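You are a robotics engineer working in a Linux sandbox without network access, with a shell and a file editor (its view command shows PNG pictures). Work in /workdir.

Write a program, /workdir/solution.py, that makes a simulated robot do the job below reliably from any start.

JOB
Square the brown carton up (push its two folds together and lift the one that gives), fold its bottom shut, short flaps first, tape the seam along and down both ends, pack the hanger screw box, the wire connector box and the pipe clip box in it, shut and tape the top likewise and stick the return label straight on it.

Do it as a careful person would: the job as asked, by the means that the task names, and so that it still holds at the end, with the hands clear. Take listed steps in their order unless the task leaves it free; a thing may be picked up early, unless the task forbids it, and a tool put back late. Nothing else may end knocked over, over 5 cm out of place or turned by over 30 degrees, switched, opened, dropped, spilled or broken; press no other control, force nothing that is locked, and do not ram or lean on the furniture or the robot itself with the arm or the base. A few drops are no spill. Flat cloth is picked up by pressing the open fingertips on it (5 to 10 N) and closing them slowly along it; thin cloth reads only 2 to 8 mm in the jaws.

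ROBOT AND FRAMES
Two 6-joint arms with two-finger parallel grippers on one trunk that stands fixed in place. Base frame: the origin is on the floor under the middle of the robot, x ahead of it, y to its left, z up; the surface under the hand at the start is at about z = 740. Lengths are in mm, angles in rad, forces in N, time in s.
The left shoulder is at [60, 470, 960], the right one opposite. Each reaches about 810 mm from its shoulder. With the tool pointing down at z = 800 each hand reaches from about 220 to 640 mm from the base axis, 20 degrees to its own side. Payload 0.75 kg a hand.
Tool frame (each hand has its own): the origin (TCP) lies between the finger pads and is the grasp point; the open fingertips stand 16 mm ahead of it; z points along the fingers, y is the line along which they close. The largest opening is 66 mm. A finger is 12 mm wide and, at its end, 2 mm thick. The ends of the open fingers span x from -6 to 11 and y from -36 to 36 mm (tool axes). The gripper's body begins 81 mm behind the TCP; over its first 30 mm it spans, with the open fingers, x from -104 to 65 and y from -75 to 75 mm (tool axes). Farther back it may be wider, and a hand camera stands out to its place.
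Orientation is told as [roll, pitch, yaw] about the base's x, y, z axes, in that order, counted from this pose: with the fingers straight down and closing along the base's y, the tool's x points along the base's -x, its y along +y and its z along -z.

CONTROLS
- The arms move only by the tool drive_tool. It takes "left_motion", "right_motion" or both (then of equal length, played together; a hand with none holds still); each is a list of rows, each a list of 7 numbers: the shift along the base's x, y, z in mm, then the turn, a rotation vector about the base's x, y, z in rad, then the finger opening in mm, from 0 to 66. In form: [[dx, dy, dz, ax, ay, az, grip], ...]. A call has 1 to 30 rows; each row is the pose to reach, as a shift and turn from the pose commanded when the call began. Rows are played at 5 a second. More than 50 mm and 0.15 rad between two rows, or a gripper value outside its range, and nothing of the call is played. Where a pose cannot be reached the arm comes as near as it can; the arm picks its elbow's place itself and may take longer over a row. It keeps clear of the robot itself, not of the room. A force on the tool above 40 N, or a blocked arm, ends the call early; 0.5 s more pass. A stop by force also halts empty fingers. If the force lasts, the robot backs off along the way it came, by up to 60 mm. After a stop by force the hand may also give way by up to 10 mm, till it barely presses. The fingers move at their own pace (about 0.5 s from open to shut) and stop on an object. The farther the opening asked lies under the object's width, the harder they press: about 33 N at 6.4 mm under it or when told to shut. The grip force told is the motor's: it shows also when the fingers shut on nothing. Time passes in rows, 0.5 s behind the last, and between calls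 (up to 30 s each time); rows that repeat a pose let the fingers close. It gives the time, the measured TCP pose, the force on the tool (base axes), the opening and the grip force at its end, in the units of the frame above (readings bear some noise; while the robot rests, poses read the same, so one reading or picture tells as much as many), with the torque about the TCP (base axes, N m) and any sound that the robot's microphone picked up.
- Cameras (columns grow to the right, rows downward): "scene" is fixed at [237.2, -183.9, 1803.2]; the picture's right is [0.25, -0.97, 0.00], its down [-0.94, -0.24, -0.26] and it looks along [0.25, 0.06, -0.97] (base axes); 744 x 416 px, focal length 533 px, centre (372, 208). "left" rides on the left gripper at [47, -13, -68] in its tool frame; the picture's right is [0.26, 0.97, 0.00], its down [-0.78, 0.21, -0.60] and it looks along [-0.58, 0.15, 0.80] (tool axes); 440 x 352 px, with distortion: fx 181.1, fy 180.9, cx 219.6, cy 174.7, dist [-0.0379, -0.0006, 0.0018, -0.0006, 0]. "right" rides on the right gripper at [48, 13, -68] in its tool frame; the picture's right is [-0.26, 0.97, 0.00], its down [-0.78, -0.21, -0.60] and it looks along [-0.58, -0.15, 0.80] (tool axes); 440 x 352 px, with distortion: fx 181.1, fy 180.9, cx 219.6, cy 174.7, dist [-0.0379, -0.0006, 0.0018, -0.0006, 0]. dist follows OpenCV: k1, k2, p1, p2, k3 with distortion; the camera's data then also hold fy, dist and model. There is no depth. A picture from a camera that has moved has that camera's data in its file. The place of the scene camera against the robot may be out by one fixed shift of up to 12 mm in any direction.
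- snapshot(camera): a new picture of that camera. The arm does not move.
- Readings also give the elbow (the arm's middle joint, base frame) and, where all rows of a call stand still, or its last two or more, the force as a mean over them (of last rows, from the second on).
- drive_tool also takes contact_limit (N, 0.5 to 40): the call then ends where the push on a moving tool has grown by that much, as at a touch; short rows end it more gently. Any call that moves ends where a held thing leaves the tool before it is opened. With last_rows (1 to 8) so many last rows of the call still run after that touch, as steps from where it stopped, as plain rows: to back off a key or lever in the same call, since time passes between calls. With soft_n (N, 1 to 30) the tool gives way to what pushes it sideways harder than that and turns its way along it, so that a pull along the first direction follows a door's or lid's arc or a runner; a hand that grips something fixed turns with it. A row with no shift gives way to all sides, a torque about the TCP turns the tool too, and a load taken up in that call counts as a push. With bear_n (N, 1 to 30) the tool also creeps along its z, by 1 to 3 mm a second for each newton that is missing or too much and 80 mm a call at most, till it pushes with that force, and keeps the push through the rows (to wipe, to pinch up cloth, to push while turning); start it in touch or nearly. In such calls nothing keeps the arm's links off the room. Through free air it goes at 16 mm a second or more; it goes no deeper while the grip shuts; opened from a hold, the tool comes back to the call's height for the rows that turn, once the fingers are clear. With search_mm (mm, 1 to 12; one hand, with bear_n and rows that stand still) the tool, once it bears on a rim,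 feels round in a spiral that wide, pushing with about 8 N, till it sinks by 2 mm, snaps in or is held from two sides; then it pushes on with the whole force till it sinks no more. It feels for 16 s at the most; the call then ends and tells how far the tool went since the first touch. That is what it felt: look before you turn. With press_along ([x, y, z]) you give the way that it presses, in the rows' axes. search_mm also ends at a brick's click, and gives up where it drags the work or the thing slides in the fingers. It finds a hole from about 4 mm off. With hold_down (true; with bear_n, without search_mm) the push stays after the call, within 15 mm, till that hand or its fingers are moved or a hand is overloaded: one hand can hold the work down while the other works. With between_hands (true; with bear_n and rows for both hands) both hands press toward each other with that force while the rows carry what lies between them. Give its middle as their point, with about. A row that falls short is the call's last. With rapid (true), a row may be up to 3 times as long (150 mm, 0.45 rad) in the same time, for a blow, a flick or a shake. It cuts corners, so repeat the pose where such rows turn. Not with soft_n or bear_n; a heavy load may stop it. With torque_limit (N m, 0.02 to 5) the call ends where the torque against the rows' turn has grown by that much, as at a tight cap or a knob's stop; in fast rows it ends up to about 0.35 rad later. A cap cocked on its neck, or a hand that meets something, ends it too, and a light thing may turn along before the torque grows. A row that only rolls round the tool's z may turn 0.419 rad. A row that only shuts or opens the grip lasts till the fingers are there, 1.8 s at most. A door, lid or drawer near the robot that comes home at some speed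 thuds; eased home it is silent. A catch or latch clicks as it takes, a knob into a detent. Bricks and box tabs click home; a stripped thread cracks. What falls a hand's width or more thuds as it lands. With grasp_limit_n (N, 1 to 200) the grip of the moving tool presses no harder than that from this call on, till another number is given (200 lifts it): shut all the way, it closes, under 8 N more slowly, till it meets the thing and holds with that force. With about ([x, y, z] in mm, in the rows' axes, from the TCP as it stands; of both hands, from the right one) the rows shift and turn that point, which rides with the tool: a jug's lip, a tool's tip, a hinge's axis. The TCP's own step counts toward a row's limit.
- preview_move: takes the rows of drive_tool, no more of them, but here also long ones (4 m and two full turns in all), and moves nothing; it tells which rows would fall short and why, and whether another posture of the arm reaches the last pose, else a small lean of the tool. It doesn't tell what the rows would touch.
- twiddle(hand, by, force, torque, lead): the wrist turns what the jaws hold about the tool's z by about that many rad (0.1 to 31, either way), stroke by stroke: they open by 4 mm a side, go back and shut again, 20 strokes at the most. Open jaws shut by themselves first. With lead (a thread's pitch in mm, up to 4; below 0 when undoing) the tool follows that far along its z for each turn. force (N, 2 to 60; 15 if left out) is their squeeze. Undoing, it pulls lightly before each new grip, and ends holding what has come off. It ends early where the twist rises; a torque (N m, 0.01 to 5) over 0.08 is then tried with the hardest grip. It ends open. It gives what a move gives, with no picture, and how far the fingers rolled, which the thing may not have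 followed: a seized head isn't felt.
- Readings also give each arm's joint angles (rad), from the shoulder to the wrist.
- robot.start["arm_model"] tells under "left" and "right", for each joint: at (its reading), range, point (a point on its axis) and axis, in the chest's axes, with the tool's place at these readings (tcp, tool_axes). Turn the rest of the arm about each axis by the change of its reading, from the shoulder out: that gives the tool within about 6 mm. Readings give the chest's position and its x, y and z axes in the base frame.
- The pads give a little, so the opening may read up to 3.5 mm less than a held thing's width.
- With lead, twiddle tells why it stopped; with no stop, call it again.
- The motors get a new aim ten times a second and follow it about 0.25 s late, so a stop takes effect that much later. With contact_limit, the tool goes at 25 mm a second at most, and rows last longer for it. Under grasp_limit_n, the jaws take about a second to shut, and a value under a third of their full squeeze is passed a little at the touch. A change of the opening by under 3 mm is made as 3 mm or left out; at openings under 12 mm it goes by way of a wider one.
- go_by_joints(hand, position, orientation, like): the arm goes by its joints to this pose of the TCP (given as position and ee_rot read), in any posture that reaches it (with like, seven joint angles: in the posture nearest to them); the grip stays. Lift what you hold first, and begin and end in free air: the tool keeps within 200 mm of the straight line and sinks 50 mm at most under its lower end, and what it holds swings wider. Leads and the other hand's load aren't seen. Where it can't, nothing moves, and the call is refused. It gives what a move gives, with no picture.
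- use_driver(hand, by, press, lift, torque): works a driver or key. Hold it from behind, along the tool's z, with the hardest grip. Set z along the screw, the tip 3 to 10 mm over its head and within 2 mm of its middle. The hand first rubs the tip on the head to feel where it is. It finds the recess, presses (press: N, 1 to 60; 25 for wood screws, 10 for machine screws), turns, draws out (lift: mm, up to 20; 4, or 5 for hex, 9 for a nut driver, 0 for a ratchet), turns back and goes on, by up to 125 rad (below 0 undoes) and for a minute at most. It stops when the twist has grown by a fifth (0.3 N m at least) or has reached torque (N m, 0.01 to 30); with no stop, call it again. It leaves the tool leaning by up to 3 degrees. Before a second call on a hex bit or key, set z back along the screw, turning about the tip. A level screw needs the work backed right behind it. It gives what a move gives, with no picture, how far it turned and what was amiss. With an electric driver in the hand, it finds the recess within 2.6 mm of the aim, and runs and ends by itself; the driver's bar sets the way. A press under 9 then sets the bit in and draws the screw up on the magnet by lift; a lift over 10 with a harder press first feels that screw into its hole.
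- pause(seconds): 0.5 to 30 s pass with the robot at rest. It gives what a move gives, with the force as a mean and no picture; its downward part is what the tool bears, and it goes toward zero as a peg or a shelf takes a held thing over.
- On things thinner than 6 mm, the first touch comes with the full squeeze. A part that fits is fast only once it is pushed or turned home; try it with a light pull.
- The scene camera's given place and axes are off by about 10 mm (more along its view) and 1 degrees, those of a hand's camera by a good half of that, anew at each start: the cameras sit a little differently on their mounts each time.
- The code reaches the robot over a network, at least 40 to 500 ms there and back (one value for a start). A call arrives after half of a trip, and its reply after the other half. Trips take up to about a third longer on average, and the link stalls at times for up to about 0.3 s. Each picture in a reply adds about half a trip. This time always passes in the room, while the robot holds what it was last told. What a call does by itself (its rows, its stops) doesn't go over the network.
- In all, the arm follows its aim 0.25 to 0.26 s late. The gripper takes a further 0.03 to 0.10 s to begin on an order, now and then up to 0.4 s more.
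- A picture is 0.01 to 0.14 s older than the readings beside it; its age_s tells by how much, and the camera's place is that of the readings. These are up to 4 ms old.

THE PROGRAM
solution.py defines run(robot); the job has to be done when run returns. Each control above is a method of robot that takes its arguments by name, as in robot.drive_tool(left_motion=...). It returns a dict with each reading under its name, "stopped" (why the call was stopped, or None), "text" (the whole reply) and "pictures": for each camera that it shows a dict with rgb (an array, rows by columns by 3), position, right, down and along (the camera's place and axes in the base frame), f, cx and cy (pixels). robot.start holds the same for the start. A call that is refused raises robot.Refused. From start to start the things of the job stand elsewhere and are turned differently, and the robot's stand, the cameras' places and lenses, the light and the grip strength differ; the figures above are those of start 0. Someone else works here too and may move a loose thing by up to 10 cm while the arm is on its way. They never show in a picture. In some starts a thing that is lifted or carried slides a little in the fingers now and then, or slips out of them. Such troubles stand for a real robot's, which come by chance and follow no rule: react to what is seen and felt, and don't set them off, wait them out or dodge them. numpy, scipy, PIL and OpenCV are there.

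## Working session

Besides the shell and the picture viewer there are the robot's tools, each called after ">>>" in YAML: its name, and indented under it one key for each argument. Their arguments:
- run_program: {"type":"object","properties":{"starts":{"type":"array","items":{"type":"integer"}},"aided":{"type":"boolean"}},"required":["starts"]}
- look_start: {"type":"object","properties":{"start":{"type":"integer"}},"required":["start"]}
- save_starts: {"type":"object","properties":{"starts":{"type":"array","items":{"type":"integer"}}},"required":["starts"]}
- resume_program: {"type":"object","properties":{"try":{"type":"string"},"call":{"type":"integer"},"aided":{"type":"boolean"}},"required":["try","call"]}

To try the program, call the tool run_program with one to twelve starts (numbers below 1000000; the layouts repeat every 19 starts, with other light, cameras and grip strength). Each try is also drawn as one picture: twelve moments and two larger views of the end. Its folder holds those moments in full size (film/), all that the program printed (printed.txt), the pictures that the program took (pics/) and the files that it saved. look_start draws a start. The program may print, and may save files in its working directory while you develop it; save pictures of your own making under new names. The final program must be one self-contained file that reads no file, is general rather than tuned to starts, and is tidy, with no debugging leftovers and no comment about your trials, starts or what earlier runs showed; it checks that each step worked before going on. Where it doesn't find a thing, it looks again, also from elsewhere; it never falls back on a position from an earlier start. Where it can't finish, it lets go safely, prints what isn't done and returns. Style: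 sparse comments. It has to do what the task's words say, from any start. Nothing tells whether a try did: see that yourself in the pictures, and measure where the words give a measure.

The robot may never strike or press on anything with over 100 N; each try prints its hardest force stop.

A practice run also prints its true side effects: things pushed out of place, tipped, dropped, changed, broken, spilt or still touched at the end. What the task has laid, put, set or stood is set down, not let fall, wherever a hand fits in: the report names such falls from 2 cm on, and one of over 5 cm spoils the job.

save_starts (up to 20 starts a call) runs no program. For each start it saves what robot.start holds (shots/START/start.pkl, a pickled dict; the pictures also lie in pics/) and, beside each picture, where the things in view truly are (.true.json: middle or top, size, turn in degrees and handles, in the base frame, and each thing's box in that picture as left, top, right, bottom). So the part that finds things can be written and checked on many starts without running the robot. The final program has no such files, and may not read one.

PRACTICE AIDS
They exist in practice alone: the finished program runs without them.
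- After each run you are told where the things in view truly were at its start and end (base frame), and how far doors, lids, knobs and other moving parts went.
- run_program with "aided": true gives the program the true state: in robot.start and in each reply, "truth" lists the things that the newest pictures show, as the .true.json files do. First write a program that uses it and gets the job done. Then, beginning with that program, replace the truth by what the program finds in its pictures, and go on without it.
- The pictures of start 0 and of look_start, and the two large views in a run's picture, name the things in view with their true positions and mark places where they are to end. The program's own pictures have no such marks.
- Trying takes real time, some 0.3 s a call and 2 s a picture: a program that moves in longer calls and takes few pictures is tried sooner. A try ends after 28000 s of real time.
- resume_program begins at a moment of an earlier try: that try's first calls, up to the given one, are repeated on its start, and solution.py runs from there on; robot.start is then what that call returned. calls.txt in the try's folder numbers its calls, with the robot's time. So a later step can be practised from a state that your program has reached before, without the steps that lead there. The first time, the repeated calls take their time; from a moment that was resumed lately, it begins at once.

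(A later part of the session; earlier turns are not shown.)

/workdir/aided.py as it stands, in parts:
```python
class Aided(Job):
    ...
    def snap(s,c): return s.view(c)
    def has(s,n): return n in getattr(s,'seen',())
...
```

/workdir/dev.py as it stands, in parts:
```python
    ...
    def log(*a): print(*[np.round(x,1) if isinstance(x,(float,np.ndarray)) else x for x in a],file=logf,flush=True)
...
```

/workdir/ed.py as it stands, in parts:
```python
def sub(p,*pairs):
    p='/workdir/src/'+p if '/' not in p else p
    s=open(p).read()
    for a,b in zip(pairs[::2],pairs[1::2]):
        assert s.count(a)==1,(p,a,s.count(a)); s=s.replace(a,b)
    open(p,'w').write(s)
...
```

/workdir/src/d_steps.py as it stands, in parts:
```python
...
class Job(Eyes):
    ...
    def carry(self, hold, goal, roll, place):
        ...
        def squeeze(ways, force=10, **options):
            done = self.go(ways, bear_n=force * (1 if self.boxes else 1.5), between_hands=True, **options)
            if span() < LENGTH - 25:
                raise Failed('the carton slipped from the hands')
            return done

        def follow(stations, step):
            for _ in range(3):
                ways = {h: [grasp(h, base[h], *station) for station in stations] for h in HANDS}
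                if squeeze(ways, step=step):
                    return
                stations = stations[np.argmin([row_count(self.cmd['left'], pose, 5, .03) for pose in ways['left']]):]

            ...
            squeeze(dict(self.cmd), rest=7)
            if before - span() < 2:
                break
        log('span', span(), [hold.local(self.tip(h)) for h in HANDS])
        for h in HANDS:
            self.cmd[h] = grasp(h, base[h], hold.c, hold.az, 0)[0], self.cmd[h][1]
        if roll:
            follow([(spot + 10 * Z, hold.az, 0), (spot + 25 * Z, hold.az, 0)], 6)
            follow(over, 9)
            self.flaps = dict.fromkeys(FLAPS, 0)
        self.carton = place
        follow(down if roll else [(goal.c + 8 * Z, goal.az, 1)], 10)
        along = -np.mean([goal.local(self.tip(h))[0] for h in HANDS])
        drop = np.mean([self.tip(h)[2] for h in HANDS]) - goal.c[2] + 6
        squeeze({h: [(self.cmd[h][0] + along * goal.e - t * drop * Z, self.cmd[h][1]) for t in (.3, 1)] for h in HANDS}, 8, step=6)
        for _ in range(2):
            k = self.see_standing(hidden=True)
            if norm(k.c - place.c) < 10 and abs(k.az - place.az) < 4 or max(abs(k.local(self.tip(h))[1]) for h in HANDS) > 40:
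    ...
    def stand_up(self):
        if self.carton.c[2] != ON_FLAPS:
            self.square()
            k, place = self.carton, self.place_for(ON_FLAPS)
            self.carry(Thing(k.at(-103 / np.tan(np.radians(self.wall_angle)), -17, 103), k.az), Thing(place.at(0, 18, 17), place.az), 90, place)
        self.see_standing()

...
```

>>> resume_program:
  try: "128_start63"
  call: 219
  aided: true

```text
start 63: the program ran to its end; ended at 475 s after 13 calls; force stops 0; side effects: rt carton back is still touched; rt carton back top is still touched; picture: runs/131_start63/film.png
truly, at the start (base frame, mm): brown carton middle [380.0, -304.0, 742.0], turned -82.0 degrees; hanger screw box middle [245.0, -114.0, 760.0], turned 113.0 degrees; brown carton inside top [336.0, -310.0, 828.0], turned -82.0 degrees; wire connector box middle [346.0, -65.0, 760.0], turned -73.0 degrees; pipe clip box middle [414.0, 110.0, 758.0], turned -59.0 degrees; return label middle [526.0, -131.0, 815.0], turned -62.0 degrees; brown carton left bottom flap middle [287.0, -281.0, 749.0], turned to 0.0 degrees (shut 90.0, open 0.0); brown carton back wall middle [403.0, -472.0, 752.0], turned to 178.0 degrees (shut 90.0, open 0.0); brown carton left wall middle [376.0, -269.0, 749.0], turned to 2.0 degrees (shut 90.0, open 0.0); brown carton back bottom flap middle [310.0, -484.0, 752.0], turned to 0.0 degrees (shut 90.0, open 0.0); label feeder middle [548.0, -118.0, 777.0], turned -62.0 degrees; brown carton back top flap middle [496.0, -460.0, 752.0], turned to 0.0 degrees (shut 90.0, open 0.0); brown carton front bottom flap middle [287.0, -316.0, 742.0], turned to 0.0 degrees (shut 90.0, open 0.0); brown carton left top flap middle [465.0, -257.0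, 749.0], turned to 0.0 degrees (shut 90.0, open 0.0); brown carton front top flap middle [473.0, -291.0, 742.0], turned to 0.0 degrees (shut 90.0, open 0.0); red tape gun middle [439.0, -676.0, 769.0], turned 13.0 degrees
truly, at the end (base frame, mm): brown carton middle [335.0, -140.0, 772.0], turned -92.0 degrees; hanger screw box middle [440.0, 259.0, 760.0], turned -179.0 degrees; wire connector box middle [263.0, 260.0, 760.0], turned 1.0 degrees; pipe clip box middle [550.0, 215.0, 758.0], turned -89.0 degrees; return label middle [526.0, -131.0, 815.0], turned -62.0 degrees; brown carton back wall middle [287.0, -139.0, 939.0], turned to 90.5 degrees (shut 90.0, open 0.0); brown carton back top flap middle [377.0, -142.0, 964.0], turned to 0.3 degrees (shut 90.0, open 0.0); brown carton left top flap middle [402.0, -21.0, 880.0], turned to -0.1 degrees (shut 90.0, open 0.0); brown carton right wall middle [306.0, -261.0, 855.0], turned to 89.5 degrees (shut 90.0, open 0.0); brown carton right top flap middle [393.0, -264.0, 880.0], turned to 0.0 degrees (shut 90.0, open 0.0); brown carton back bottom flap middle [197.0, -135.0, 913.0], turned to 0.2 degrees (shut 90.0, open 0.0); brown carton left bottom flap middle [229.0, -14.0, 831.0], turned to -0.0 degrees (shut 90.0, open 0.0); brown carton right bottom flap middle [220.0, -261.0, 830.0], turned to -4.1 degrees (shut 90.0, open 0.0); brown carton front top flap middle [423.0, -143.0, 803.0], turned to 7.2 degrees (shut 90.0, open 0.0); label feeder middle [548.0, -118.0, 777.0], turned -62.0 degrees
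truly, parts that move: brown carton left bottom flap turns from 90 (shut) to 0 (open) degrees: 0 at the start, 0 to 0 on the way, -0 at the end; brown carton back wall turns from 90 (shut) to 0 (open) degrees: 178 at the start, 85.7 to 178 on the way, 90.5 at the end; brown carton left wall turns from 90 (shut) to 0 (open) degrees: 2 at the start, 2 to 94.3 on the way, 89.5 at the end; brown carton back bottom flap turns from 90 (shut) to 0 (open) degrees: 0 at the start, 0 to 0.2 on the way, 0.2 at the end; brown carton back top flap turns from 90 (shut) to 0 (open) degrees: 0 at the start, 0 to 0.3 on the way, 0.3 at the end; brown carton front bottom flap turns from 90 (shut) to 0 (open) degrees: 0 at the start, 0 to 5.1 on the way, 5.1 at the end; brown carton left top flap turns from 90 (shut) to 0 (open) degrees: 0 at the start, -0.1 to 0 on the way, -0.1 at the end; brown carton front top flap turns from 90 (shut) to 0 (open) degrees: 0 at the start, 0 to 7.2 on the way, 7.2 at the end
```

```bash
cd /workdir; cat runs/131_start63/log.txt | cut -c1-250; cat runs/131_start63/calls.txt | tail -20 | cut -c1-200
```

```text
  lying (318,-360,744) 85 ang 88 [94.0] err ?
lifting (301,-361,847) (274,-286,847) 675.1 21.6
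base {'left': (240, False), 'right': (120, False)}
#221 L(326,-173,866) lag(31,6,25) F(-8,12,6) g60 R(291,-528,875) lag(-19,11,-6) F(2,-2,3) g60
#222 L(325,-177,834) lag(-9,-15,13) F(-8,12,6) g60 R(286,-520,847) lag(-1,-11,1) F(-3,4,6) g60
#223 L(315,-192,846) lag(-6,-14,13) F(-8,12,8) g60 R(284,-528,842) lag(3,-15,4) F(-2,2,-5) g60
#224 L(315,-193,847) lag(-7,-14,14) F(-8,12,7) g60 R(285,-531,845) lag(3,-14,6) F(-2,2,-6) g60
#225 L(317,-213,847) lag(-11,-15,14) F(-10,16,7) g60 R(288,-515,847) lag(1,-9,5) F(4,-7,-8) g60
#226 L(316,-214,847) lag(-10,-13,14) F(-9,16,7) g60 R(289,-512,847) lag(1,-13,5) F(5,-6,-8) g60 bear10 {'left hand out of reach, approached as far as the arm can': 'row 1 (row 1: joint 2 at its end (1 is at the shoulder); short by 0.0 mm and 0.0 rad)
#227 L(315,-216,848) lag(1,2,-1) F(-10,17,7) g60 R(290,-508,847) lag(-1,-3,-0) F(4,-5,-9) g60 bear10 {'left hand out of reach, approached as far as the arm can': 'row 1 (row 1: joint 2 at its end (1 is at the shoulder); short by 0.0 mm and 0.0 rad)'}
#228 L(313,-217,847) lag(2,1,0) F(-8,16,8) g60 R(291,-504,848) lag(-1,-4,-1) F(4,-6,-9) g60 bear10 {'left hand out of reach, approached as far as the arm can': 'row 1 (row 1: joint 2 at its end (1 is at the shoulder); short by 0.0 mm and 0.0 rad)'}
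#229 L(313,-217,847) lag(-0,0,-0) F(-6,12,4) g60 R(293,-502,848) lag(-2,-2,-0) F(4,-7,-9) g60 bear10 {'left hand out of reach, approached as far as the arm can': 'row 1 (row 1: joint 2 at its end (1 is at the shoulder); short by 0.0 mm and 0.0 rad)'}
span 253.4 [array([129. ,  -0.6,   0.5]), array([-124.4,    4. ,    1.2])]
#230 L(298,-145,847) lag(-10,-2,24) F(8,-0,-14) g61 R(280,-428,873) lag(-23,1,1) F(9,-19,-10) g59 bear10
#231 L(315,0,985) lag(-7,1,4) F(10,-7,-6) g60 R(284,-277,989) lag(-6,1,-8) F(7,-1,-6) g60 bear10
#232 L(307,-39,990) lag(10,48,-3) F(-5,9,5) g60 R(305,-218,1000) lag(-25,-50,-13) F(-5,-8,5) g60 bear10
the carton slipped from the hands
== end @call 232 pics 40 clock 475 real 39 cpu 2
213 433.1 s pause
214 434.7 s drive_tool
215 436.1 s drive_tool
216 437.9 s drive_tool
217 441.3 s drive_tool
218 442.4 s go_by_joints
219 442.7 s snapshot
220 443.6 s snapshot
221 450.5 s drive_tool
222 451.9 s drive_tool
223 453.1 s drive_tool
224 454.1 s drive_tool
225 455.8 s drive_tool
226 456.9 s drive_tool
227 458.0 s drive_tool
228 459.0 s drive_tool
229 460.0 s drive_tool
230 464.2 s drive_tool
231 471.1 s drive_tool
232 475.2 s drive_tool
```

View /workdir/runs/131_start63/film.png

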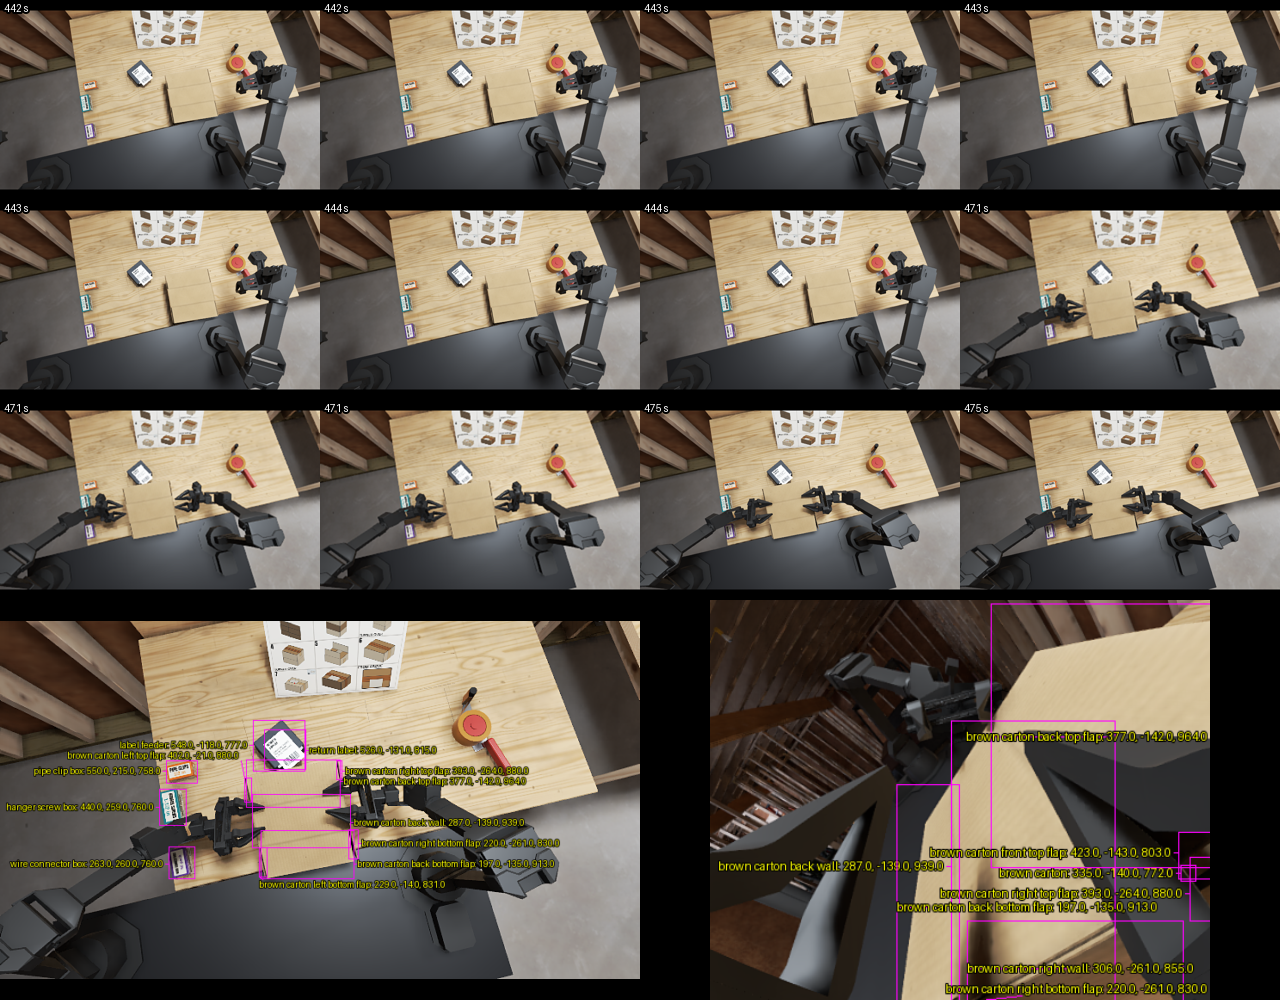

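```bash
cd /workdir; ls runs/131_start63/film runs/131_start63/pics | head -60; cat t2.py; sed -n 95,301p src/a_base.py
```

```text
runs/131_start63/film:
00_442s.png
01_442s.png
02_443s.png
03_443s.png
04_443s.png
05_444s.png
06_444s.png
07_471s.png
08_471s.png
09_471s.png
10_475s.png
11_475s.png

runs/131_start63/pics:
258_scene.json
258_scene.png
259_scene.json
259_scene.png
from tl import *
import sys
out=[];lab=[]
for a in sys.argv[1:]:
    d=load(a); v=cview(d); out.append(v.rgb[...,::-1]); lab.append(a)
mont(out,2,'v/a.png',1,lab)


def tool_pose(hand, q):
    p, R = SHOULDER[hand], np.eye(3)
    links = (0 * Z, vec(60, 0, 300), FORE * Z, 0 * Z, 0 * Z, WRIST * Z)
    for axis, link, a in zip((Z, Y, Y, Z, Y, Z), links, q):
        R = R @ rotation(axis * a)
        p = p + R @ link
    return p, R


def offset_pose(hand, pose, offsets):
    """The pose with every joint turned on by its offset."""
    q = joints(hand, *pose)
    (p0, R0), (p1, R1) = tool_pose(hand, q), tool_pose(hand, q + offsets)
    return pose[0] + p1 - p0, R1 @ R0.T @ pose[1]


def stretch(hand, p, R):
    return norm(p - WRIST * R[:, 2] - SHOULDER[hand])


def reaches(hand, p, R, limit=592):
    q = joints(hand, p, R)
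    return stretch(hand, p, R) < limit and np.all(q > RANGE[:, 0] + .06) and np.all(q < RANGE[:, 1] - .06)


def within_reach(hand, p, R, limit=596):
    """The pose, drawn level toward the shoulder as far as the arm needs."""
    w = p - WRIST * R[:, 2] - SHOULDER[hand]
    over = norm(w[:2]) - np.sqrt(max(limit ** 2 - w[2] ** 2, 0))
    return p - max(over, 0) * unit(level(w, 0)), R


def blend(a, b, t):
    return a[0] + t * (b[0] - a[0]), rotation(t * rotvec(b[1] @ a[1].T)) @ a[1]


def row_count(a, b, step, swing):
    return max(1, int(np.ceil(max(norm(b[0] - a[0]) / step, norm(rotvec(b[1] @ a[1].T)) / swing))))


# ---------------------------------------------------------------- moving

HOME = {'left': (vec(290, 470, 1090), DOWN), 'right': (vec(260, -570, 1090), DOWN)}


class Arms:
    """Keeps track of the commanded poses and turns poses into rows; the joints' offsets are allowed for."""

    def __init__(self, robot):
        self.robot, self.read = robot, robot.start
        self.errors = {h: np.zeros(12) for h in HANDS}
        self.cmd = {h: self.pose(h) for h in HANDS}
        self.jaws = {h: 66. for h in HANDS}
        self.sounds, self.unsure, self.stopped = [], set(), None

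    def call(self, control, **args):
        reply = getattr(self.robot, control)(**args)
        if 'left_position' in reply:
            self.read = reply
        if reply.get('heard'):
            self.sounds.append(str(reply['heard']))
        return reply

    def wait(self, seconds):
        self.call('pause', seconds=seconds)

    def as_read(self, hand, pose):
        return offset_pose(hand, pose, -self.errors[hand][:6])

    def as_true(self, hand, pose):
        return offset_pose(hand, pose, self.errors[hand][:6])

    def reading(self, hand):
        r, p, y = self.read[hand + '_ee_rot']
        return vec(*self.read[hand + '_position']), rotation(Z * y) @ rotation(Y * p) @ rotation(X * r) @ DOWN

    def pose(self, hand):
        return self.as_true(hand, self.reading(hand))

    def tip(self, hand):
        p, R = self.pose(hand)
        return p + TIP * R[:, 2]

    def opening(self, hand):
        return self.read[hand + '_opening']

    def force(self, hand):
        return vec(*self.read[hand + '_ft_force'])

    def sync(self, *hands):
        for h in hands:
            self.cmd[h] = self.pose(h)
            self.unsure.add(h)

    def play(self, paths, **options):
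        """Drive through lists of read poses, one a row after the first; False if the robot stopped short."""
        now = {h: path[0] for h, path in paths.items()}
        for i in range(1, max(map(len, paths.values())), 30):
            part = {h: path[i:i + 30] for h, path in paths.items()}
            rows = {h + '_motion': [[*map(float, p - now[h][0]), *map(float, rotvec(R @ now[h][1].T)), float(self.jaws[h])]
                                    for p, R in part[h]] for h in part}
            reply = self.call('drive_tool', **rows, **options)
            self.stopped = reply['stopped']
            if self.stopped or any('out of reach' in key for key in reply):
                self.sync(*part)
                return False
            for h in part:
                p, R = part[h][-1]
                if 'bear_n' in options and 'between_hands' not in options:
                    d = unit(vec(*options['press_along']))
                    p = p + d * ((self.reading(h)[0] - p) @ d)
                    self.unsure.add(h)
                now[h] = p, R
                self.cmd[h] = self.as_true(h, now[h])
        return True

    def go(self, ways, step=35, swing=.12, rest=0, **options):
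        """Straight lines through the given poses of each hand, in step with each other."""
        ways = {h: [self.as_read(h, pose) for pose in [self.cmd[h]] + (way if isinstance(way, list) else [way])]
                for h, way in ways.items()}
        paths = {h: way[:1] for h, way in ways.items()}
        for k in range(1, max(len(way) for way in ways.values())):
            legs = {h: (way[min(k - 1, len(way) - 1)], way[min(k, len(way) - 1)]) for h, way in ways.items()}
            n = max(row_count(*leg, step, swing) for leg in legs.values())
            for h, leg in legs.items():
                paths[h] += [blend(*leg, j / n) for j in range(1, n + 1)]
        return self.play({h: path + path[-1:] * rest for h, path in paths.items()}, **options)

    def shift(self, hand, by, **options):
        p, R = self.cmd[hand]
        return self.go({hand: within_reach(hand, p + by, R)}, **options)

    def lift(self, hand, height):
        """Up, and in from full stretch, where the elbow's friction would read as a great force."""
        p, R = self.cmd[hand]
        return self.go({hand: within_reach(hand, p + height * Z, R, 562)}, step=20)

    def travel(self, ways):
        """Through free air, evenly in the joints, so that no joint runs into its stop, but never sagging below the straight way."""
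        paths = {}
        for h, way in ways.items():
            paths[h], a = [], joints(h, *self.cmd[h])
            rolls = -SIDE[h] * vec(*self.read[h + '_joint angles'][4::2])
            a[3::2] = rolls + wrap(a[3::2] - rolls, 2 * np.pi)
            for goal in way if isinstance(way, list) else [way]:
                b = joints(h, *within_reach(h, *goal))
                fine = [tool_pose(h, a + t * (b - a)) for t in np.linspace(0, 1, 13)]
                n = max(row_count(u, v, 44 / 12, .135 / 12) for u, v in zip(fine, fine[1:]))
                for t in np.arange(1, n + 1) / n:
                    p, R = tool_pose(h, a + t * (b - a))
                    paths[h].append(within_reach(h, level(p, max(p[2], (1 - t) * fine[0][0][2] + t * fine[-1][0][2])), R, 600))
                a = b
        if not self.go(paths, step=49, swing=.148):
            raise Failed('an arm was stopped on its way')

    def home(self, *hands):
        self.travel({h: HOME[h] for h in hands or HANDS})
        for h in self.unsure & set(hands or HANDS):
            self.call('go_by_joints', hand=h, position=list(HOME[h][0]), orientation=[0, 0, 0])
            self.cmd[h] = self.as_true(h, HOME[h])
            self.unsure.remove(h)

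    def settle(self, goals, tolerance=2.5, tries=2):
        """Take out the lag of the soft joints."""
        for _ in range(tries):
            off = {h: goal[0] - self.pose(h)[0] for h, goal in goals.items()}
            if max(map(norm, off.values())) < tolerance:
                break
            self.go({h: within_reach(h, self.cmd[h][0] + off[h] * min(1, 30 / (norm(off[h]) + .1)),
                                     goals[h][1] @ self.pose(h)[1].T @ self.cmd[h][1], 603) for h in goals})

    def land(self, hand, p, R):
        """Come down to a pose from above, allowing for the lag that shows on the way."""
        self.go({hand: within_reach(hand, p + 36 * Z, R)}, step=22)
        for _ in range(2):
            off = p - self.pose(hand)[0]
            if norm(off) > 4:
                self.shift(hand, off, step=12)

    def grip(self, hand, width, force=200, rows=3):
        self.jaws[hand] = width
        self.go({hand: self.cmd[hand]}, rest=rows, grasp_limit_n=force)

    def press(self, hand, force, along=-Z, tries=5, **options):
        """Creep until the tool bears on something with that force."""
        for _ in range(tries):
            before = self.pose(hand)[0]
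            self.go({hand: self.cmd[hand]}, rest=9, bear_n=force, press_along=list(map(float, along)), **options)
            if (self.pose(hand)[0] - before) @ along < 2:
                return True
        return False

    def track(self, ways, lead=None, most=.18, **options):
        """Follow poses one call each, leading with the waist by as much as it lags."""
        lead = lead or dict.fromkeys(ways, 0.)
        for poses in zip(*ways.values()):
            goals = dict(zip(ways, poses))
            swung = {h: within_reach(h, SHOULDER[h] + rotation(Z * lead[h]) @ (p - SHOULDER[h]),
                                     rotation(Z * lead[h]) @ R, 602) for h, (p, R) in goals.items()}
            if not self.go(swung, **options):
                break
            for h, (p, R) in goals.items():
                arm = level(p - SHOULDER[h], 0)
                lead[h] = np.clip(lead[h] + .9 * (p - self.pose(h)[0]) @ np.cross(Z, arm) / (arm @ arm), -most, most)
        return lead
```

```bash
cd /workdir; python3 -c "
import cv2,numpy as np
a=[cv2.imread('runs/131_start63/film/'+n) for n in ('06_444s.png','07_471s.png','10_475s.png')]
print([x.shape for x in a])
a=[cv2.resize(x[100:360,120:560],None,fx=1.45,fy=1.45) for x in a]
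cv2.imwrite('v/a.png',np.vstack([np.hstack(a[:2]),np.hstack([a[2],a[2]*0])]))
"
```

```text
[(400, 640, 3), (400, 640, 3), (400, 640, 3)]
```

View /workdir/v/a.png

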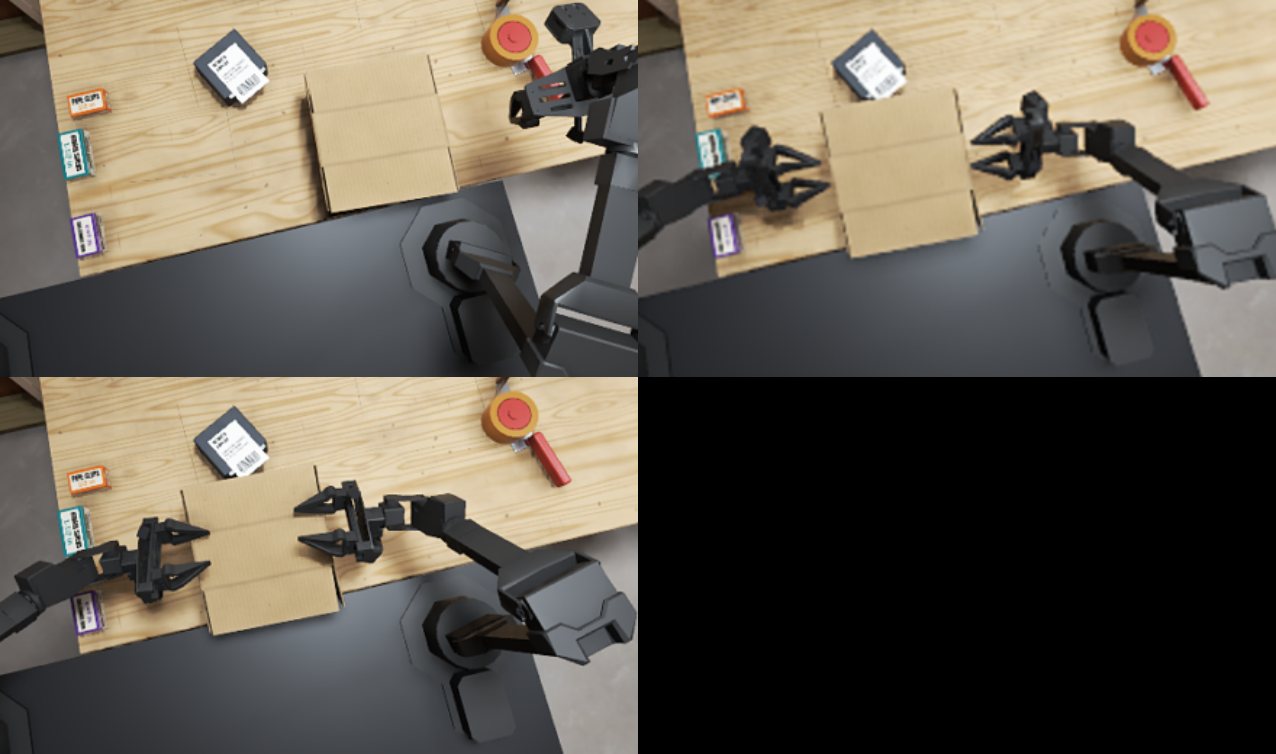

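```bash
cd /workdir; cat dev.py | head -120; cat > cfg.py <<'EOF'
exec(open('/workdir/aided.py').read())
def main(s):
    play=s.play
    def p2(paths,**o):
        if not o.get('between_hands') or len(paths['left'])<15: return play(paths,**o)
        for i in range(0,len(paths['left'])-1,6):
            if not play({h:p[i:i+7] for h,p in paths.items()},**o): return False
            s.snap('scene'); T=s.truth
            log('   ',{k:(I(vec(*T[k]['middle'])) if 'middle' in T[k] else I(vec(*T[k]['centre'])),T[k].get('now')) for k in ('back wall','left wall','right wall') if s.has(k)})
        return True
    s.play=p2
    try: s.stand_up()
    except Failed as e: log(e)
EOF
```

```text
"""Harness: logging, truth, saving and resuming. Not part of the final program."""
import sys, os, glob, pickle, json, time, traceback, types
import numpy as np
np.set_printoptions(precision=1, suppress=True, linewidth=220)
def source(): return '\n\n'.join(open(f).read() for f in sorted(glob.glob('/workdir/src/[a-z]_*.py')))
def load():
    m=types.ModuleType('sol'); sys.modules['sol']=m
    for f in sorted(glob.glob('/workdir/src/[a-z]_*.py')): exec(compile(open(f).read(),f,'exec'),m.__dict__)
    return m
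def key(r): return '%.1f_%.0f_%.0f'%(r['clock'],r['left_position'][0],r['right_position'][0])
def run(robot):
    import cv2; cv2.setNumThreads(1)
    S=load(); cfg={}
    exec(compile(open('/workdir/cfg.py').read(),'cfg','exec'),S.__dict__)
    logf=open('log.txt','a'); t0=time.time()
    def log(*a): print(*[np.round(x,1) if isinstance(x,(float,np.ndarray)) else x for x in a],file=logf,flush=True)
    S.log=log; S.print=log
    I=lambda v:'('+','.join('%.0f'%x for x in v)+')'
    S.I=I
    class Dev(S.Aided if hasattr(S,'Aided') else S.Job):
        n=0; npic=0; verbose=True
        def call(s,control,**a):
            before={h:s.pose(h) for h in S.HANDS}
            t1=time.time(); c1=s.read['clock']; r=super().call(control,**a); s.n+=1; print(control,len(a.get('left_motion',a.get('right_motion',[]))),'bear_n' in a,round(s.read['clock']-c1,2),round(time.time()-t1,2),file=open('times.txt','a'))
            if 'truth' in r and control=='snapshot':
                s.seen=[t['name'].replace('brown carton ','') for t in r['truth']]
                s.truth={**s.truth,**dict(zip(s.seen,r['truth']))}
            if control=='snapshot':
                s.npic+=1; c=a['camera']; who=[f.name for f in traceback.extract_stack() if f.filename.startswith('/workdir/src') or f.filename=='cfg']
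                pic={k:v for k,v in r['pictures'][c].items() if k!='rgb'}
                import cv2; os.makedirs('p',exist_ok=True); cv2.imwrite(f'p/{s.n:04d}_{c}.png',r['pictures'][c]['rgb'][...,::-1])
                v=S.View.of({**pic,'rgb':r['pictures'][c]['rgb']}); v=v if s.camera is None else v.moved(s.camera[:3],s.camera[3:]) if c=='scene' else v.carried(s.reading(c),s.pose(c),s.errors[c][6:])
                pickle.dump(dict(view=(v.eye,v.axes,v.focal,v.centre),carton=hasattr(s,'carton') and (s.carton.c,s.carton.az),flaps=dict(s.flaps),held=getattr(s,'held',None),pic=pic,truth=r.get('truth'),who=who,pose={h:s.pose(h) for h in S.HANDS},jaws=dict(s.jaws),step=s.stepname),open(f'p/{s.n:04d}_{c}.pkl','wb'))
            if control=='drive_tool':
                ex={k:v for k,v in r.items() if k not in ('clock','stopped','text','pictures','truth','chest position','chest axes') and not k.startswith(('left_','right_')) and 'joints allow' not in k and 'stop' not in k}
                txt=''
                for h in S.HANDS:
                    if h+'_motion' in a:
                        want=s.cmd[h][0]+np.array(a[h+'_motion'][-1][:3])
                        txt+=f" {h[0].upper()}{I(s.pose(h)[0])} lag{I(want-s.pose(h)[0])} F{I(s.force(h))} g{s.opening(h):.0f}"
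                opt=''.join(f' {k[:4]}{v}' for k,v in a.items() if k in('bear_n','contact_limit'))
                bad=(' !!'+r['stopped'][:70] if r['stopped'] else '')+(' '+str(ex)[:150] if ex else '')
                print(f'#{s.n}{txt}{opt}{bad}',file=logf,flush=True)
            return r
    if robot.start['clock']>0:
        want=[float(x) for x in key(robot.start).split('_')]
        fs=sorted([f for f in glob.glob('/workdir/runs/*_start%s/st_*.pkl'%open('/workdir/resume.txt').read().strip()) if np.allclose([float(x) for x in f[:-4].split('_')[-3:]],want,atol=np.array([1.5,12,12]))],key=os.path.getmtime)
        if not fs: raise SystemExit('no state '+key(robot.start))
        job=Dev.__new__(Dev); job.__dict__.update(pickle.load(open(fs[-1],'rb'))); job.robot=robot; job.read=robot.start; job.__dict__.setdefault('unsure',set(S.HANDS))
    else:
        job=Dev(robot); job.truth={t['name'].replace('brown carton ',''):t for t in robot.start.get('truth',[])}; job.seen=list(job.truth); job.stepname=''
    def mark(name):
        job.stepname=name
        pickle.dump({k:v for k,v in job.__dict__.items() if k not in('robot','mark','play')},open(f'st_{job.n}_{key(job.read)}.pkl','wb'))
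        log(f'== {name} @call {job.n} pics {job.npic} clock {job.read["clock"]:.0f} real {time.time()-t0:.0f} cpu {time.process_time():.0f}')
    job.mark=mark
    try: S.main(job)
    except Exception: log(traceback.format_exc()[-900:])
    mark('end')
```

>>> resume_program:
  try: "128_start63"
  call: 219
  aided: true

```text
start 63: the program ran to its end; ended at 498 s after 40 calls; force stops 2, the hardest at 40 N; side effects: rt carton back is still touched; picture: runs/132_start63/film.png
truly, at the start (base frame, mm): brown carton middle [380.0, -304.0, 742.0], turned -82.0 degrees; hanger screw box middle [245.0, -114.0, 760.0], turned 113.0 degrees; brown carton inside top [336.0, -310.0, 828.0], turned -82.0 degrees; wire connector box middle [346.0, -65.0, 760.0], turned -73.0 degrees; pipe clip box middle [414.0, 110.0, 758.0], turned -59.0 degrees; return label middle [526.0, -131.0, 815.0], turned -62.0 degrees; brown carton left bottom flap middle [287.0, -281.0, 749.0], turned to 0.0 degrees (shut 90.0, open 0.0); brown carton back wall middle [403.0, -472.0, 752.0], turned to 178.0 degrees (shut 90.0, open 0.0); brown carton left wall middle [376.0, -269.0, 749.0], turned to 2.0 degrees (shut 90.0, open 0.0); brown carton back bottom flap middle [310.0, -484.0, 752.0], turned to 0.0 degrees (shut 90.0, open 0.0); label feeder middle [548.0, -118.0, 777.0], turned -62.0 degrees; brown carton back top flap middle [496.0, -460.0, 752.0], turned to 0.0 degrees (shut 90.0, open 0.0); brown carton front bottom flap middle [287.0, -316.0, 742.0], turned to 0.0 degrees (shut 90.0, open 0.0); brown carton left top flap middle [465.0, -257.0, 749.0], turned to 0.0 degrees (shut 90.0, open 0.0); brown carton front top flap middle [473.0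, -291.0, 742.0], turned to 0.0 degrees (shut 90.0, open 0.0); red tape gun middle [439.0, -676.0, 769.0], turned 13.0 degrees
truly, at the end (base frame, mm): hanger screw box middle [440.0, 259.0, 760.0], turned -179.0 degrees; wire connector box middle [263.0, 260.0, 760.0], turned 1.0 degrees; pipe clip box middle [550.0, 215.0, 758.0], turned -89.0 degrees; return label middle [526.0, -131.0, 815.0], turned -62.0 degrees; brown carton left wall middle [307.0, -226.0, 819.0], turned to 116.4 degrees (shut 90.0, open 0.0); brown carton left bottom flap middle [217.0, -227.0, 819.0], turned to 0.9 degrees (shut 90.0, open 0.0); brown carton back wall middle [307.0, -310.0, 898.0], turned to 63.6 degrees (shut 90.0, open 0.0); brown carton back bottom flap middle [213.0, -310.0, 897.0], turned to 0.4 degrees (shut 90.0, open 0.0); brown carton back top flap middle [400.0, -310.0, 897.0], turned to 0.3 degrees (shut 90.0, open 0.0); brown carton left top flap middle [397.0, -226.0, 819.0], turned to -0.1 degrees (shut 90.0, open 0.0); label feeder middle [548.0, -118.0, 777.0], turned -62.0 degrees; brown carton right wall middle [307.0, -470.0, 821.0], turned to 116.4 degrees (shut 90.0, open 0.0); brown carton right bottom flap middle [217.0, -469.0, 820.0], turned to 0.5 degrees (shut 90.0, open 0.0); brown carton right top flap middle [397.0, -470.0, 820.0], turned to 0.1 degrees (shut 90.0, open 0.0)
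truly, parts that move: brown carton left bottom flap turns from 90 (shut) to 0 (open) degrees: 0 at the start, 0 to 5.3 on the way, 0.9 at the end; brown carton back wall turns from 90 (shut) to 0 (open) degrees: 178 at the start, 58.3 to 178 on the way, 63.6 at the end; brown carton left wall turns from 90 (shut) to 0 (open) degrees: 2 at the start, 2 to 116.4 on the way, 116.4 at the end; brown carton back bottom flap turns from 90 (shut) to 0 (open) degrees: 0 at the start, 0 to 0.4 on the way, 0.4 at the end; brown carton back top flap turns from 90 (shut) to 0 (open) degrees: 0 at the start, 0 to 0.3 on the way, 0.3 at the end; brown carton front bottom flap turns from 90 (shut) to 0 (open) degrees: 0 at the start, 0 to 2.5 on the way, 1 at the end; brown carton left top flap turns from 90 (shut) to 0 (open) degrees: 0 at the start, -0.1 to 0 on the way, -0.1 at the end; brown carton front top flap turns from 90 (shut) to 0 (open) degrees: 0 at the start, 0 to 0 on the way, 0 at the end
```

```bash
cd /workdir; cat runs/132_start63/log.txt | cut -c1-190
```

```text
  lying (318,-360,744) 85 ang 88 [94.0] err ?
lifting (301,-361,847) (274,-286,847) 675.1 21.6
base {'left': (240, False), 'right': (120, False)}
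#221 L(326,-173,867) lag(30,6,24) F(-7,12,6) g60 R(291,-528,874) lag(-19,11,-6) F(2,-2,3) g60
#222 L(326,-178,834) lag(-9,-15,13) F(-8,12,6) g60 R(286,-520,847) lag(-1,-11,1) F(-3,4,6) g60
#223 L(315,-192,846) lag(-6,-14,13) F(-8,12,8) g60 R(283,-529,842) lag(3,-15,4) F(-2,2,-5) g60
#224 L(315,-192,847) lag(-7,-15,14) F(-9,13,7) g60 R(285,-531,846) lag(3,-13,5) F(-0,-1,-7) g60
#225 L(317,-213,846) lag(-11,-14,14) F(-9,16,7) g60 R(288,-516,846) lag(1,-8,6) F(4,-6,-9) g60
#226 L(315,-215,847) lag(-9,-12,13) F(-8,16,7) g60 R(290,-508,847) lag(-0,-16,5) F(5,-6,-8) g60 bear10 {'left hand out of reach, approached as far as the arm can': 'row 2 (row 2: joint 2 at 
#227 L(315,-217,847) lag(1,1,-0) F(-8,17,7) g60 R(292,-504,848) lag(-1,-5,-1) F(5,-6,-8) g60 bear10 {'left hand out of reach, approached as far as the arm can': 'row 1 (row 1: joint 2 at its
#228 L(315,-217,847) lag(-0,0,0) F(-8,16,7) g60 R(293,-501,848) lag(-1,-2,-1) F(4,-7,-8) g60 bear10 {'left hand out of reach, approached as far as the arm can': 'row 1 (row 1: joint 2 at its
#229 L(315,-217,847) lag(-0,0,0) F(-8,18,7) g60 R(293,-499,848) lag(-1,-2,0) F(4,-9,-8) g60 bear10 {'left hand out of reach, approached as far as the arm can': 'row 1 (row 1: joint 2 at its 
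span 251.2 [array([129.3,   1.4,   0.2]), array([-121.9,    4.7,    0.9])]
#230 L(320,-185,840) lag(-17,-5,11) F(10,-7,-7) g60 R(286,-466,853) lag(-11,-3,-1) F(2,-15,-5) g60 bear10
    {'back wall': ('(324,-325,918)', 87.9), 'right wall': ('(307,-450,834)', 92.1)}
#232 L(306,-154,841) lag(-16,-4,15) F(9,-4,-9) g60 R(283,-437,858) lag(-19,-0,-1) F(10,-16,-10) g59 bear10
    {'back wall': ('(312,-297,922)', 91.7), 'left wall': ('(324,-177,830)', 88.4), 'right wall': ('(305,-419,840)', 88.3)}
#234 L(301,-144,846) lag(-15,-3,26) F(9,1,-14) g61 R(282,-426,873) lag(-21,-0,-1) F(8,-21,-10) g59 bear10
    {'back wall': ('(303,-287,934)', 96.0), 'left wall': ('(319,-165,837)', 84.0), 'right wall': ('(303,-407,858)', 84.0)}
#236 L(318,-142,892) lag(-34,-4,33) F(11,2,-14) g61 R(277,-420,929) lag(-14,-6,-6) F(4,-22,-6) g59 bear10
    {'back wall': ('(303,-281,986)', 95.3), 'left wall': ('(334,-166,886)', 84.7), 'right wall': ('(297,-405,915)', 84.7)}
#238 L(314,-146,906) lag(-30,-1,73) F(17,-11,-33) g60 R(277,-414,983) lag(-13,-12,-8) F(4,-15,-2) g60 bear10
    {'back wall': ('(302,-283,1019)', 108.5), 'right wall': ('(296,-399,970)', 71.5)}
#240 L(315,-145,903) lag(-21,42,85) F(2,-0,-2) g60 R(276,-411,991) lag(-10,29,-5) F(-3,3,2) g60 bear10 !!stopped in row 3 (left hand): the force on the tool passed its limit a
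#241 L(319,-148,905) lag(-22,2,48) F(2,10,-18) g62 R(279,-412,988) lag(-12,-9,1) F(0,-16,7) g59 bear10
    {'back wall': ('(340,-274,950)', 84.0), 'right wall': ('(318,-422,906)', 96.0)}
#243 L(328,-143,905) lag(-39,14,83) F(-3,6,-2) g60 R(277,-409,986) lag(-14,0,1) F(-4,5,2) g60 bear10 !!stopped in row 6 (left hand): the force on the tool passed its limit a
#244 L(299,-170,938) lag(6,24,12) F(0,0,-6) g60 R(278,-398,986) lag(-9,-21,0) F(-0,-2,0) g60 bear10
    {'back wall': ('(340,-339,915)', 87.5), 'left wall': ('(343,-221,829)', 92.5), 'right wall': ('(337,-465,829)', 92.5)}
#246 L(275,-191,977) lag(12,52,10) F(9,-16,-6) g60 R(279,-374,989) lag(-17,-43,-2) F(6,-4,-5) g60 bear10
    {'back wall': ('(340,-334,915)', 85.7), 'left wall': ('(344,-218,828)', 94.3), 'right wall': ('(336,-462,829)', 94.3)}
#248 L(280,-160,975) lag(17,74,12) F(8,-14,-6) g60 R(291,-301,994) lag(-25,-64,-7) F(7,-2,-5) g60 bear10
    {'back wall': ('(340,-334,915)', 85.9), 'left wall': ('(344,-219,828)', 94.1), 'right wall': ('(336,-462,829)', 94.1)}
#250 L(282,-129,973) lag(25,95,15) F(7,-12,-6) g60 R(300,-227,997) lag(-27,-85,-10) F(-6,-1,0) g60 bear10
    {'back wall': ('(340,-335,915)', 86.0), 'left wall': ('(344,-219,828)', 94.0), 'right wall': ('(336,-462,829)', 94.0)}
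#252 L(285,-105,971) lag(31,114,17) F(8,-9,-7) g60 R(314,-162,1001) lag(-35,-106,-14) F(-6,-3,3) g60 bear10
    {'back wall': ('(340,-335,915)', 86.0), 'right wall': ('(336,-462,829)', 94.0)}
#254 L(276,-125,978) lag(42,134,9) F(-5,11,3) g60 R(326,-139,1014) lag(-45,-130,-27) F(-0,-2,8) g60 bear10
    {'back wall': ('(306,-304,901)', 66.1), 'right wall': ('(307,-460,822)', 113.9)}
#256 L(266,-147,972) lag(51,156,15) F(-6,12,3) g60 R(321,-148,1003) lag(-41,-120,-16) F(6,5,-2) g60 bear10
    {'back wall': ('(307,-297,890)', 58.4), 'right wall': ('(307,-463,817)', 121.7)}
#258 L(268,-144,966) lag(49,153,21) F(6,-9,-2) g60 R(321,-144,1003) lag(-40,-124,-16) F(-3,-4,-2) g60 bear10
    {'back wall': ('(307,-310,898)', 63.5), 'right wall': ('(307,-470,821)', 116.5)}
the carton slipped from the hands
== end @call 259 pics 54 clock 497 real 72 cpu 2
```

```bash
cd /workdir; ls runs/132_start63/p/*.png | head -20; python3 t2.py 132_start63/0235 132_start63/0237 132_start63/0239 132_start63/0242; sed -n 1,94p src/a_base.py
```

```text
runs/132_start63/p/0220_scene.png
runs/132_start63/p/0231_scene.png
runs/132_start63/p/0233_scene.png
runs/132_start63/p/0235_scene.png
runs/132_start63/p/0237_scene.png
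runs/132_start63/p/0239_scene.png
runs/132_start63/p/0242_scene.png
runs/132_start63/p/0245_scene.png
runs/132_start63/p/0247_scene.png
runs/132_start63/p/0249_scene.png
runs/132_start63/p/0251_scene.png
runs/132_start63/p/0253_scene.png
runs/132_start63/p/0255_scene.png
runs/132_start63/p/0257_scene.png
runs/132_start63/p/0259_scene.png
"""Erect, tape, pack, shut and label a carton with two arms (mm, degrees, N)."""
import itertools
import math

import cv2
import numpy as np
from scipy.optimize import least_squares

X, Y, Z = np.eye(3)
HANDS = ('left', 'right')
SIDE = {'left': 1, 'right': -1}
DOWN = np.diag([-1., 1, -1])
TABLE = 740.
TIP, WRIST = 16., 199.7
UPPER, FORE, CRANK = np.hypot(300, 60), 300., np.arctan2(60, 300)
RANGE = np.array([[-3.05, 3.05], [-1.81, 1.22], [.04, 3.1], [-3.05, 3.05], [.1, 2.19], [-3.05, 3.05]])
SHOULDER = {h: np.array([60., 470 * SIDE[h], 960]) for h in HANDS}


class Failed(Exception):
    """A step that did not work out."""


# ---------------------------------------------------------------- geometry

def vec(*a):
    return np.array(a, float)


def norm(v):
    return float(np.linalg.norm(v))


def unit(v):
    return v / np.linalg.norm(v)


def sin(a):
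    return np.sin(np.radians(a))


def cos(a):
    return np.cos(np.radians(a))


def wrap(a, period=360):
    return (a + period / 2) % period - period / 2


def heading(a):
    return vec(cos(a), sin(a), 0)


def azimuth(v):
    return np.degrees(np.arctan2(v[1], v[0]))


def level(p, z):
    return vec(p[0], p[1], z)


def rotation(v):
    return cv2.Rodrigues(np.array(v, float))[0]


def turn(axis, a):
    return rotation(axis * np.radians(a))


def rotvec(R):
    v = vec(R[2, 1] - R[1, 2], R[0, 2] - R[2, 0], R[1, 0] - R[0, 1]) / 2
    s, c = norm(v), (np.trace(R) - 1) / 2
    return v * np.arctan2(s, c) / s if s > 1e-9 else cv2.Rodrigues(R)[0].ravel()


def aim(az, tilt, roll=0):
    """Tool that points down, swung up by tilt toward az; at roll 0 its camera is underneath."""
    return turn(Z, az) @ turn(-Y, tilt) @ DOWN @ turn(Z, roll)


def tip_at(p, R):
    return p - TIP * R[:, 2], R


def joints(hand, p, R):
    """Joint angles for a tool pose; a pose too far away gets the stretched arm."""
    w = p - WRIST * R[:, 2] - SHOULDER[hand]
    d = np.clip(norm(w), 30, UPPER + FORE - .01)
    waist, rise = np.arctan2(w[1], w[0]), np.arctan2(norm(w[:2]), w[2])
    upper = rise - np.arccos((d * d + UPPER ** 2 - FORE ** 2) / (2 * d * UPPER)) - CRANK
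    fore = rise + np.arccos((d * d + FORE ** 2 - UPPER ** 2) / (2 * d * FORE))
    M = (rotation(Z * waist) @ rotation(Y * fore)).T @ R
    return vec(waist, upper, fore - upper, np.arctan2(M[1, 2], M[0, 2]),
               np.arccos(np.clip(M[2, 2], -1, 1)), np.arctan2(M[2, 1], -M[2, 0]))
```

View /workdir/v/a.png

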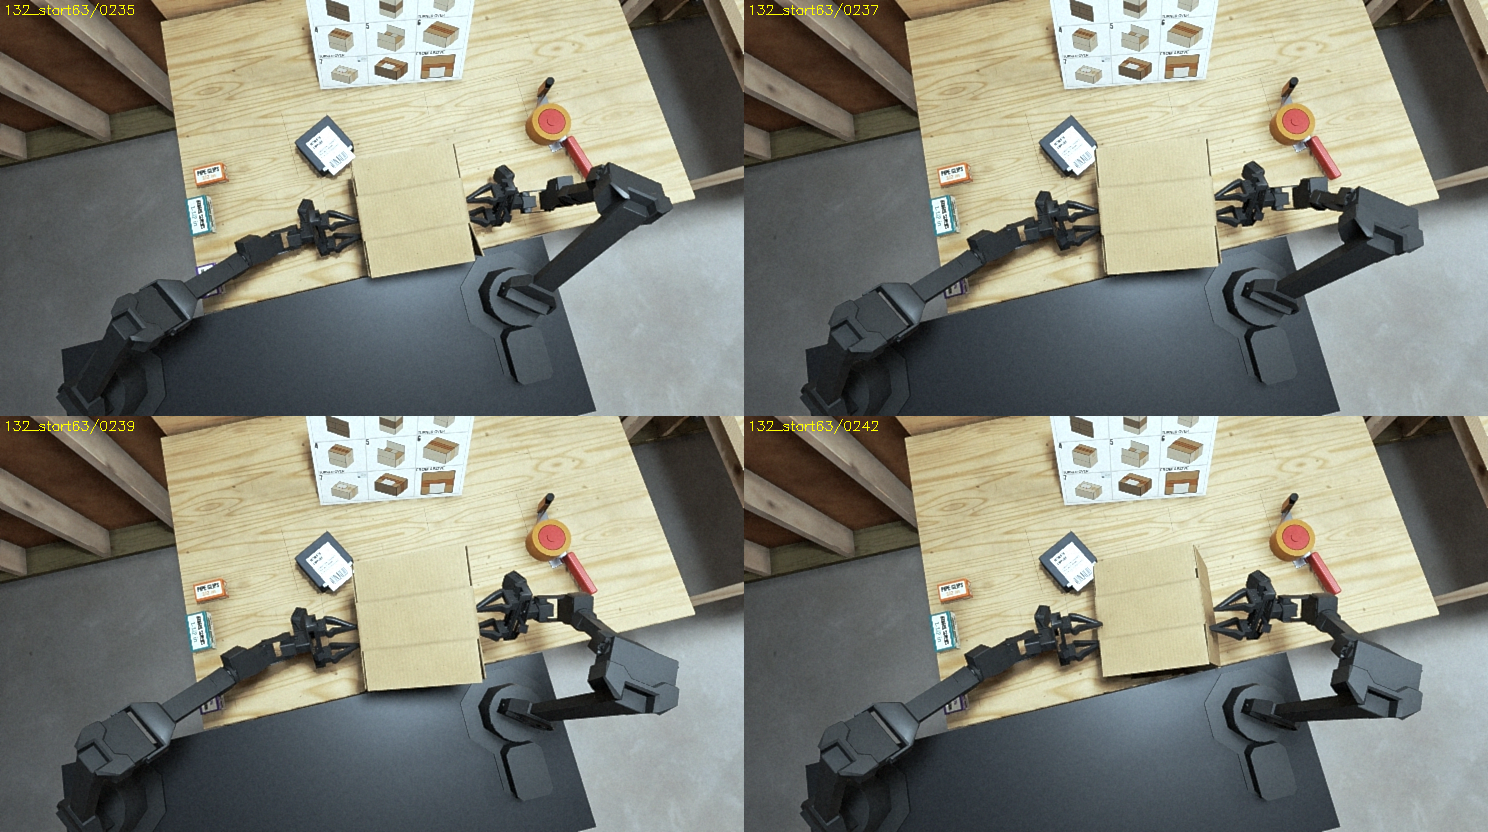

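```bash
cd /workdir; cat > /tmp/e1.py <<'EOF'
from ed import *
sub('src/d_steps.py','''            follow(over, 9)
''','''            # A stretched arm trails as it rises, which would shear the open carton.
            for height in np.linspace(spot[2] + 45, top, 3) if loose else ():
                squeeze({h: (self.cmd[h][0] + np.clip(height + 5 * SIDE[h] - self.tip(h)[2], 0, 55) * Z, self.cmd[h][1]) for h in HANDS}, step=9)
            follow(over[loose:], 9)
''')
EOF
cat ed.py; PYTHONPATH=.:$PYTHONPATH python3 /tmp/e1.py; cat > cfg.py <<'EOF'
exec(open('/workdir/aided.py').read())
def main(s):
    try: s.stand_up()
    except Failed as e: log(e)
EOF
```

```text
def sub(p,*pairs):
    p='/workdir/src/'+p if '/' not in p else p
    s=open(p).read()
    for a,b in zip(pairs[::2],pairs[1::2]):
        assert s.count(a)==1,(p,a,s.count(a)); s=s.replace(a,b)
    open(p,'w').write(s)
def between(p,a,b,new):
    p='/workdir/src/'+p
    s=open(p).read(); assert s.count(a)==1,(a,s.count(a)); i=s.index(a); j=s.index(b,i+1); open(p,'w').write(s[:i]+new+s[j:])
```

```bash
cd /workdir; grep -n "A stretched arm trails" -A4 src/d_steps.py; cat cfg.py resume.txt; ls runs | sort -V | tail -3
```

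```text
461:            # A stretched arm trails as it rises, which would shear the open carton.
462-            for height in np.linspace(spot[2] + 45, top, 3) if loose else ():
463-                squeeze({h: (self.cmd[h][0] + np.clip(height + 5 * SIDE[h] - self.tip(h)[2], 0, 55) * Z, self.cmd[h][1]) for h in HANDS}, step=9)
464-            follow(over[loose:], 9)
465-            self.flaps = dict.fromkeys(FLAPS, 0)
exec(open('/workdir/aided.py').read())
def main(s):
    try: s.stand_up()
    except Failed as e: log(e)
63130_start63
131_start63
132_start63
```

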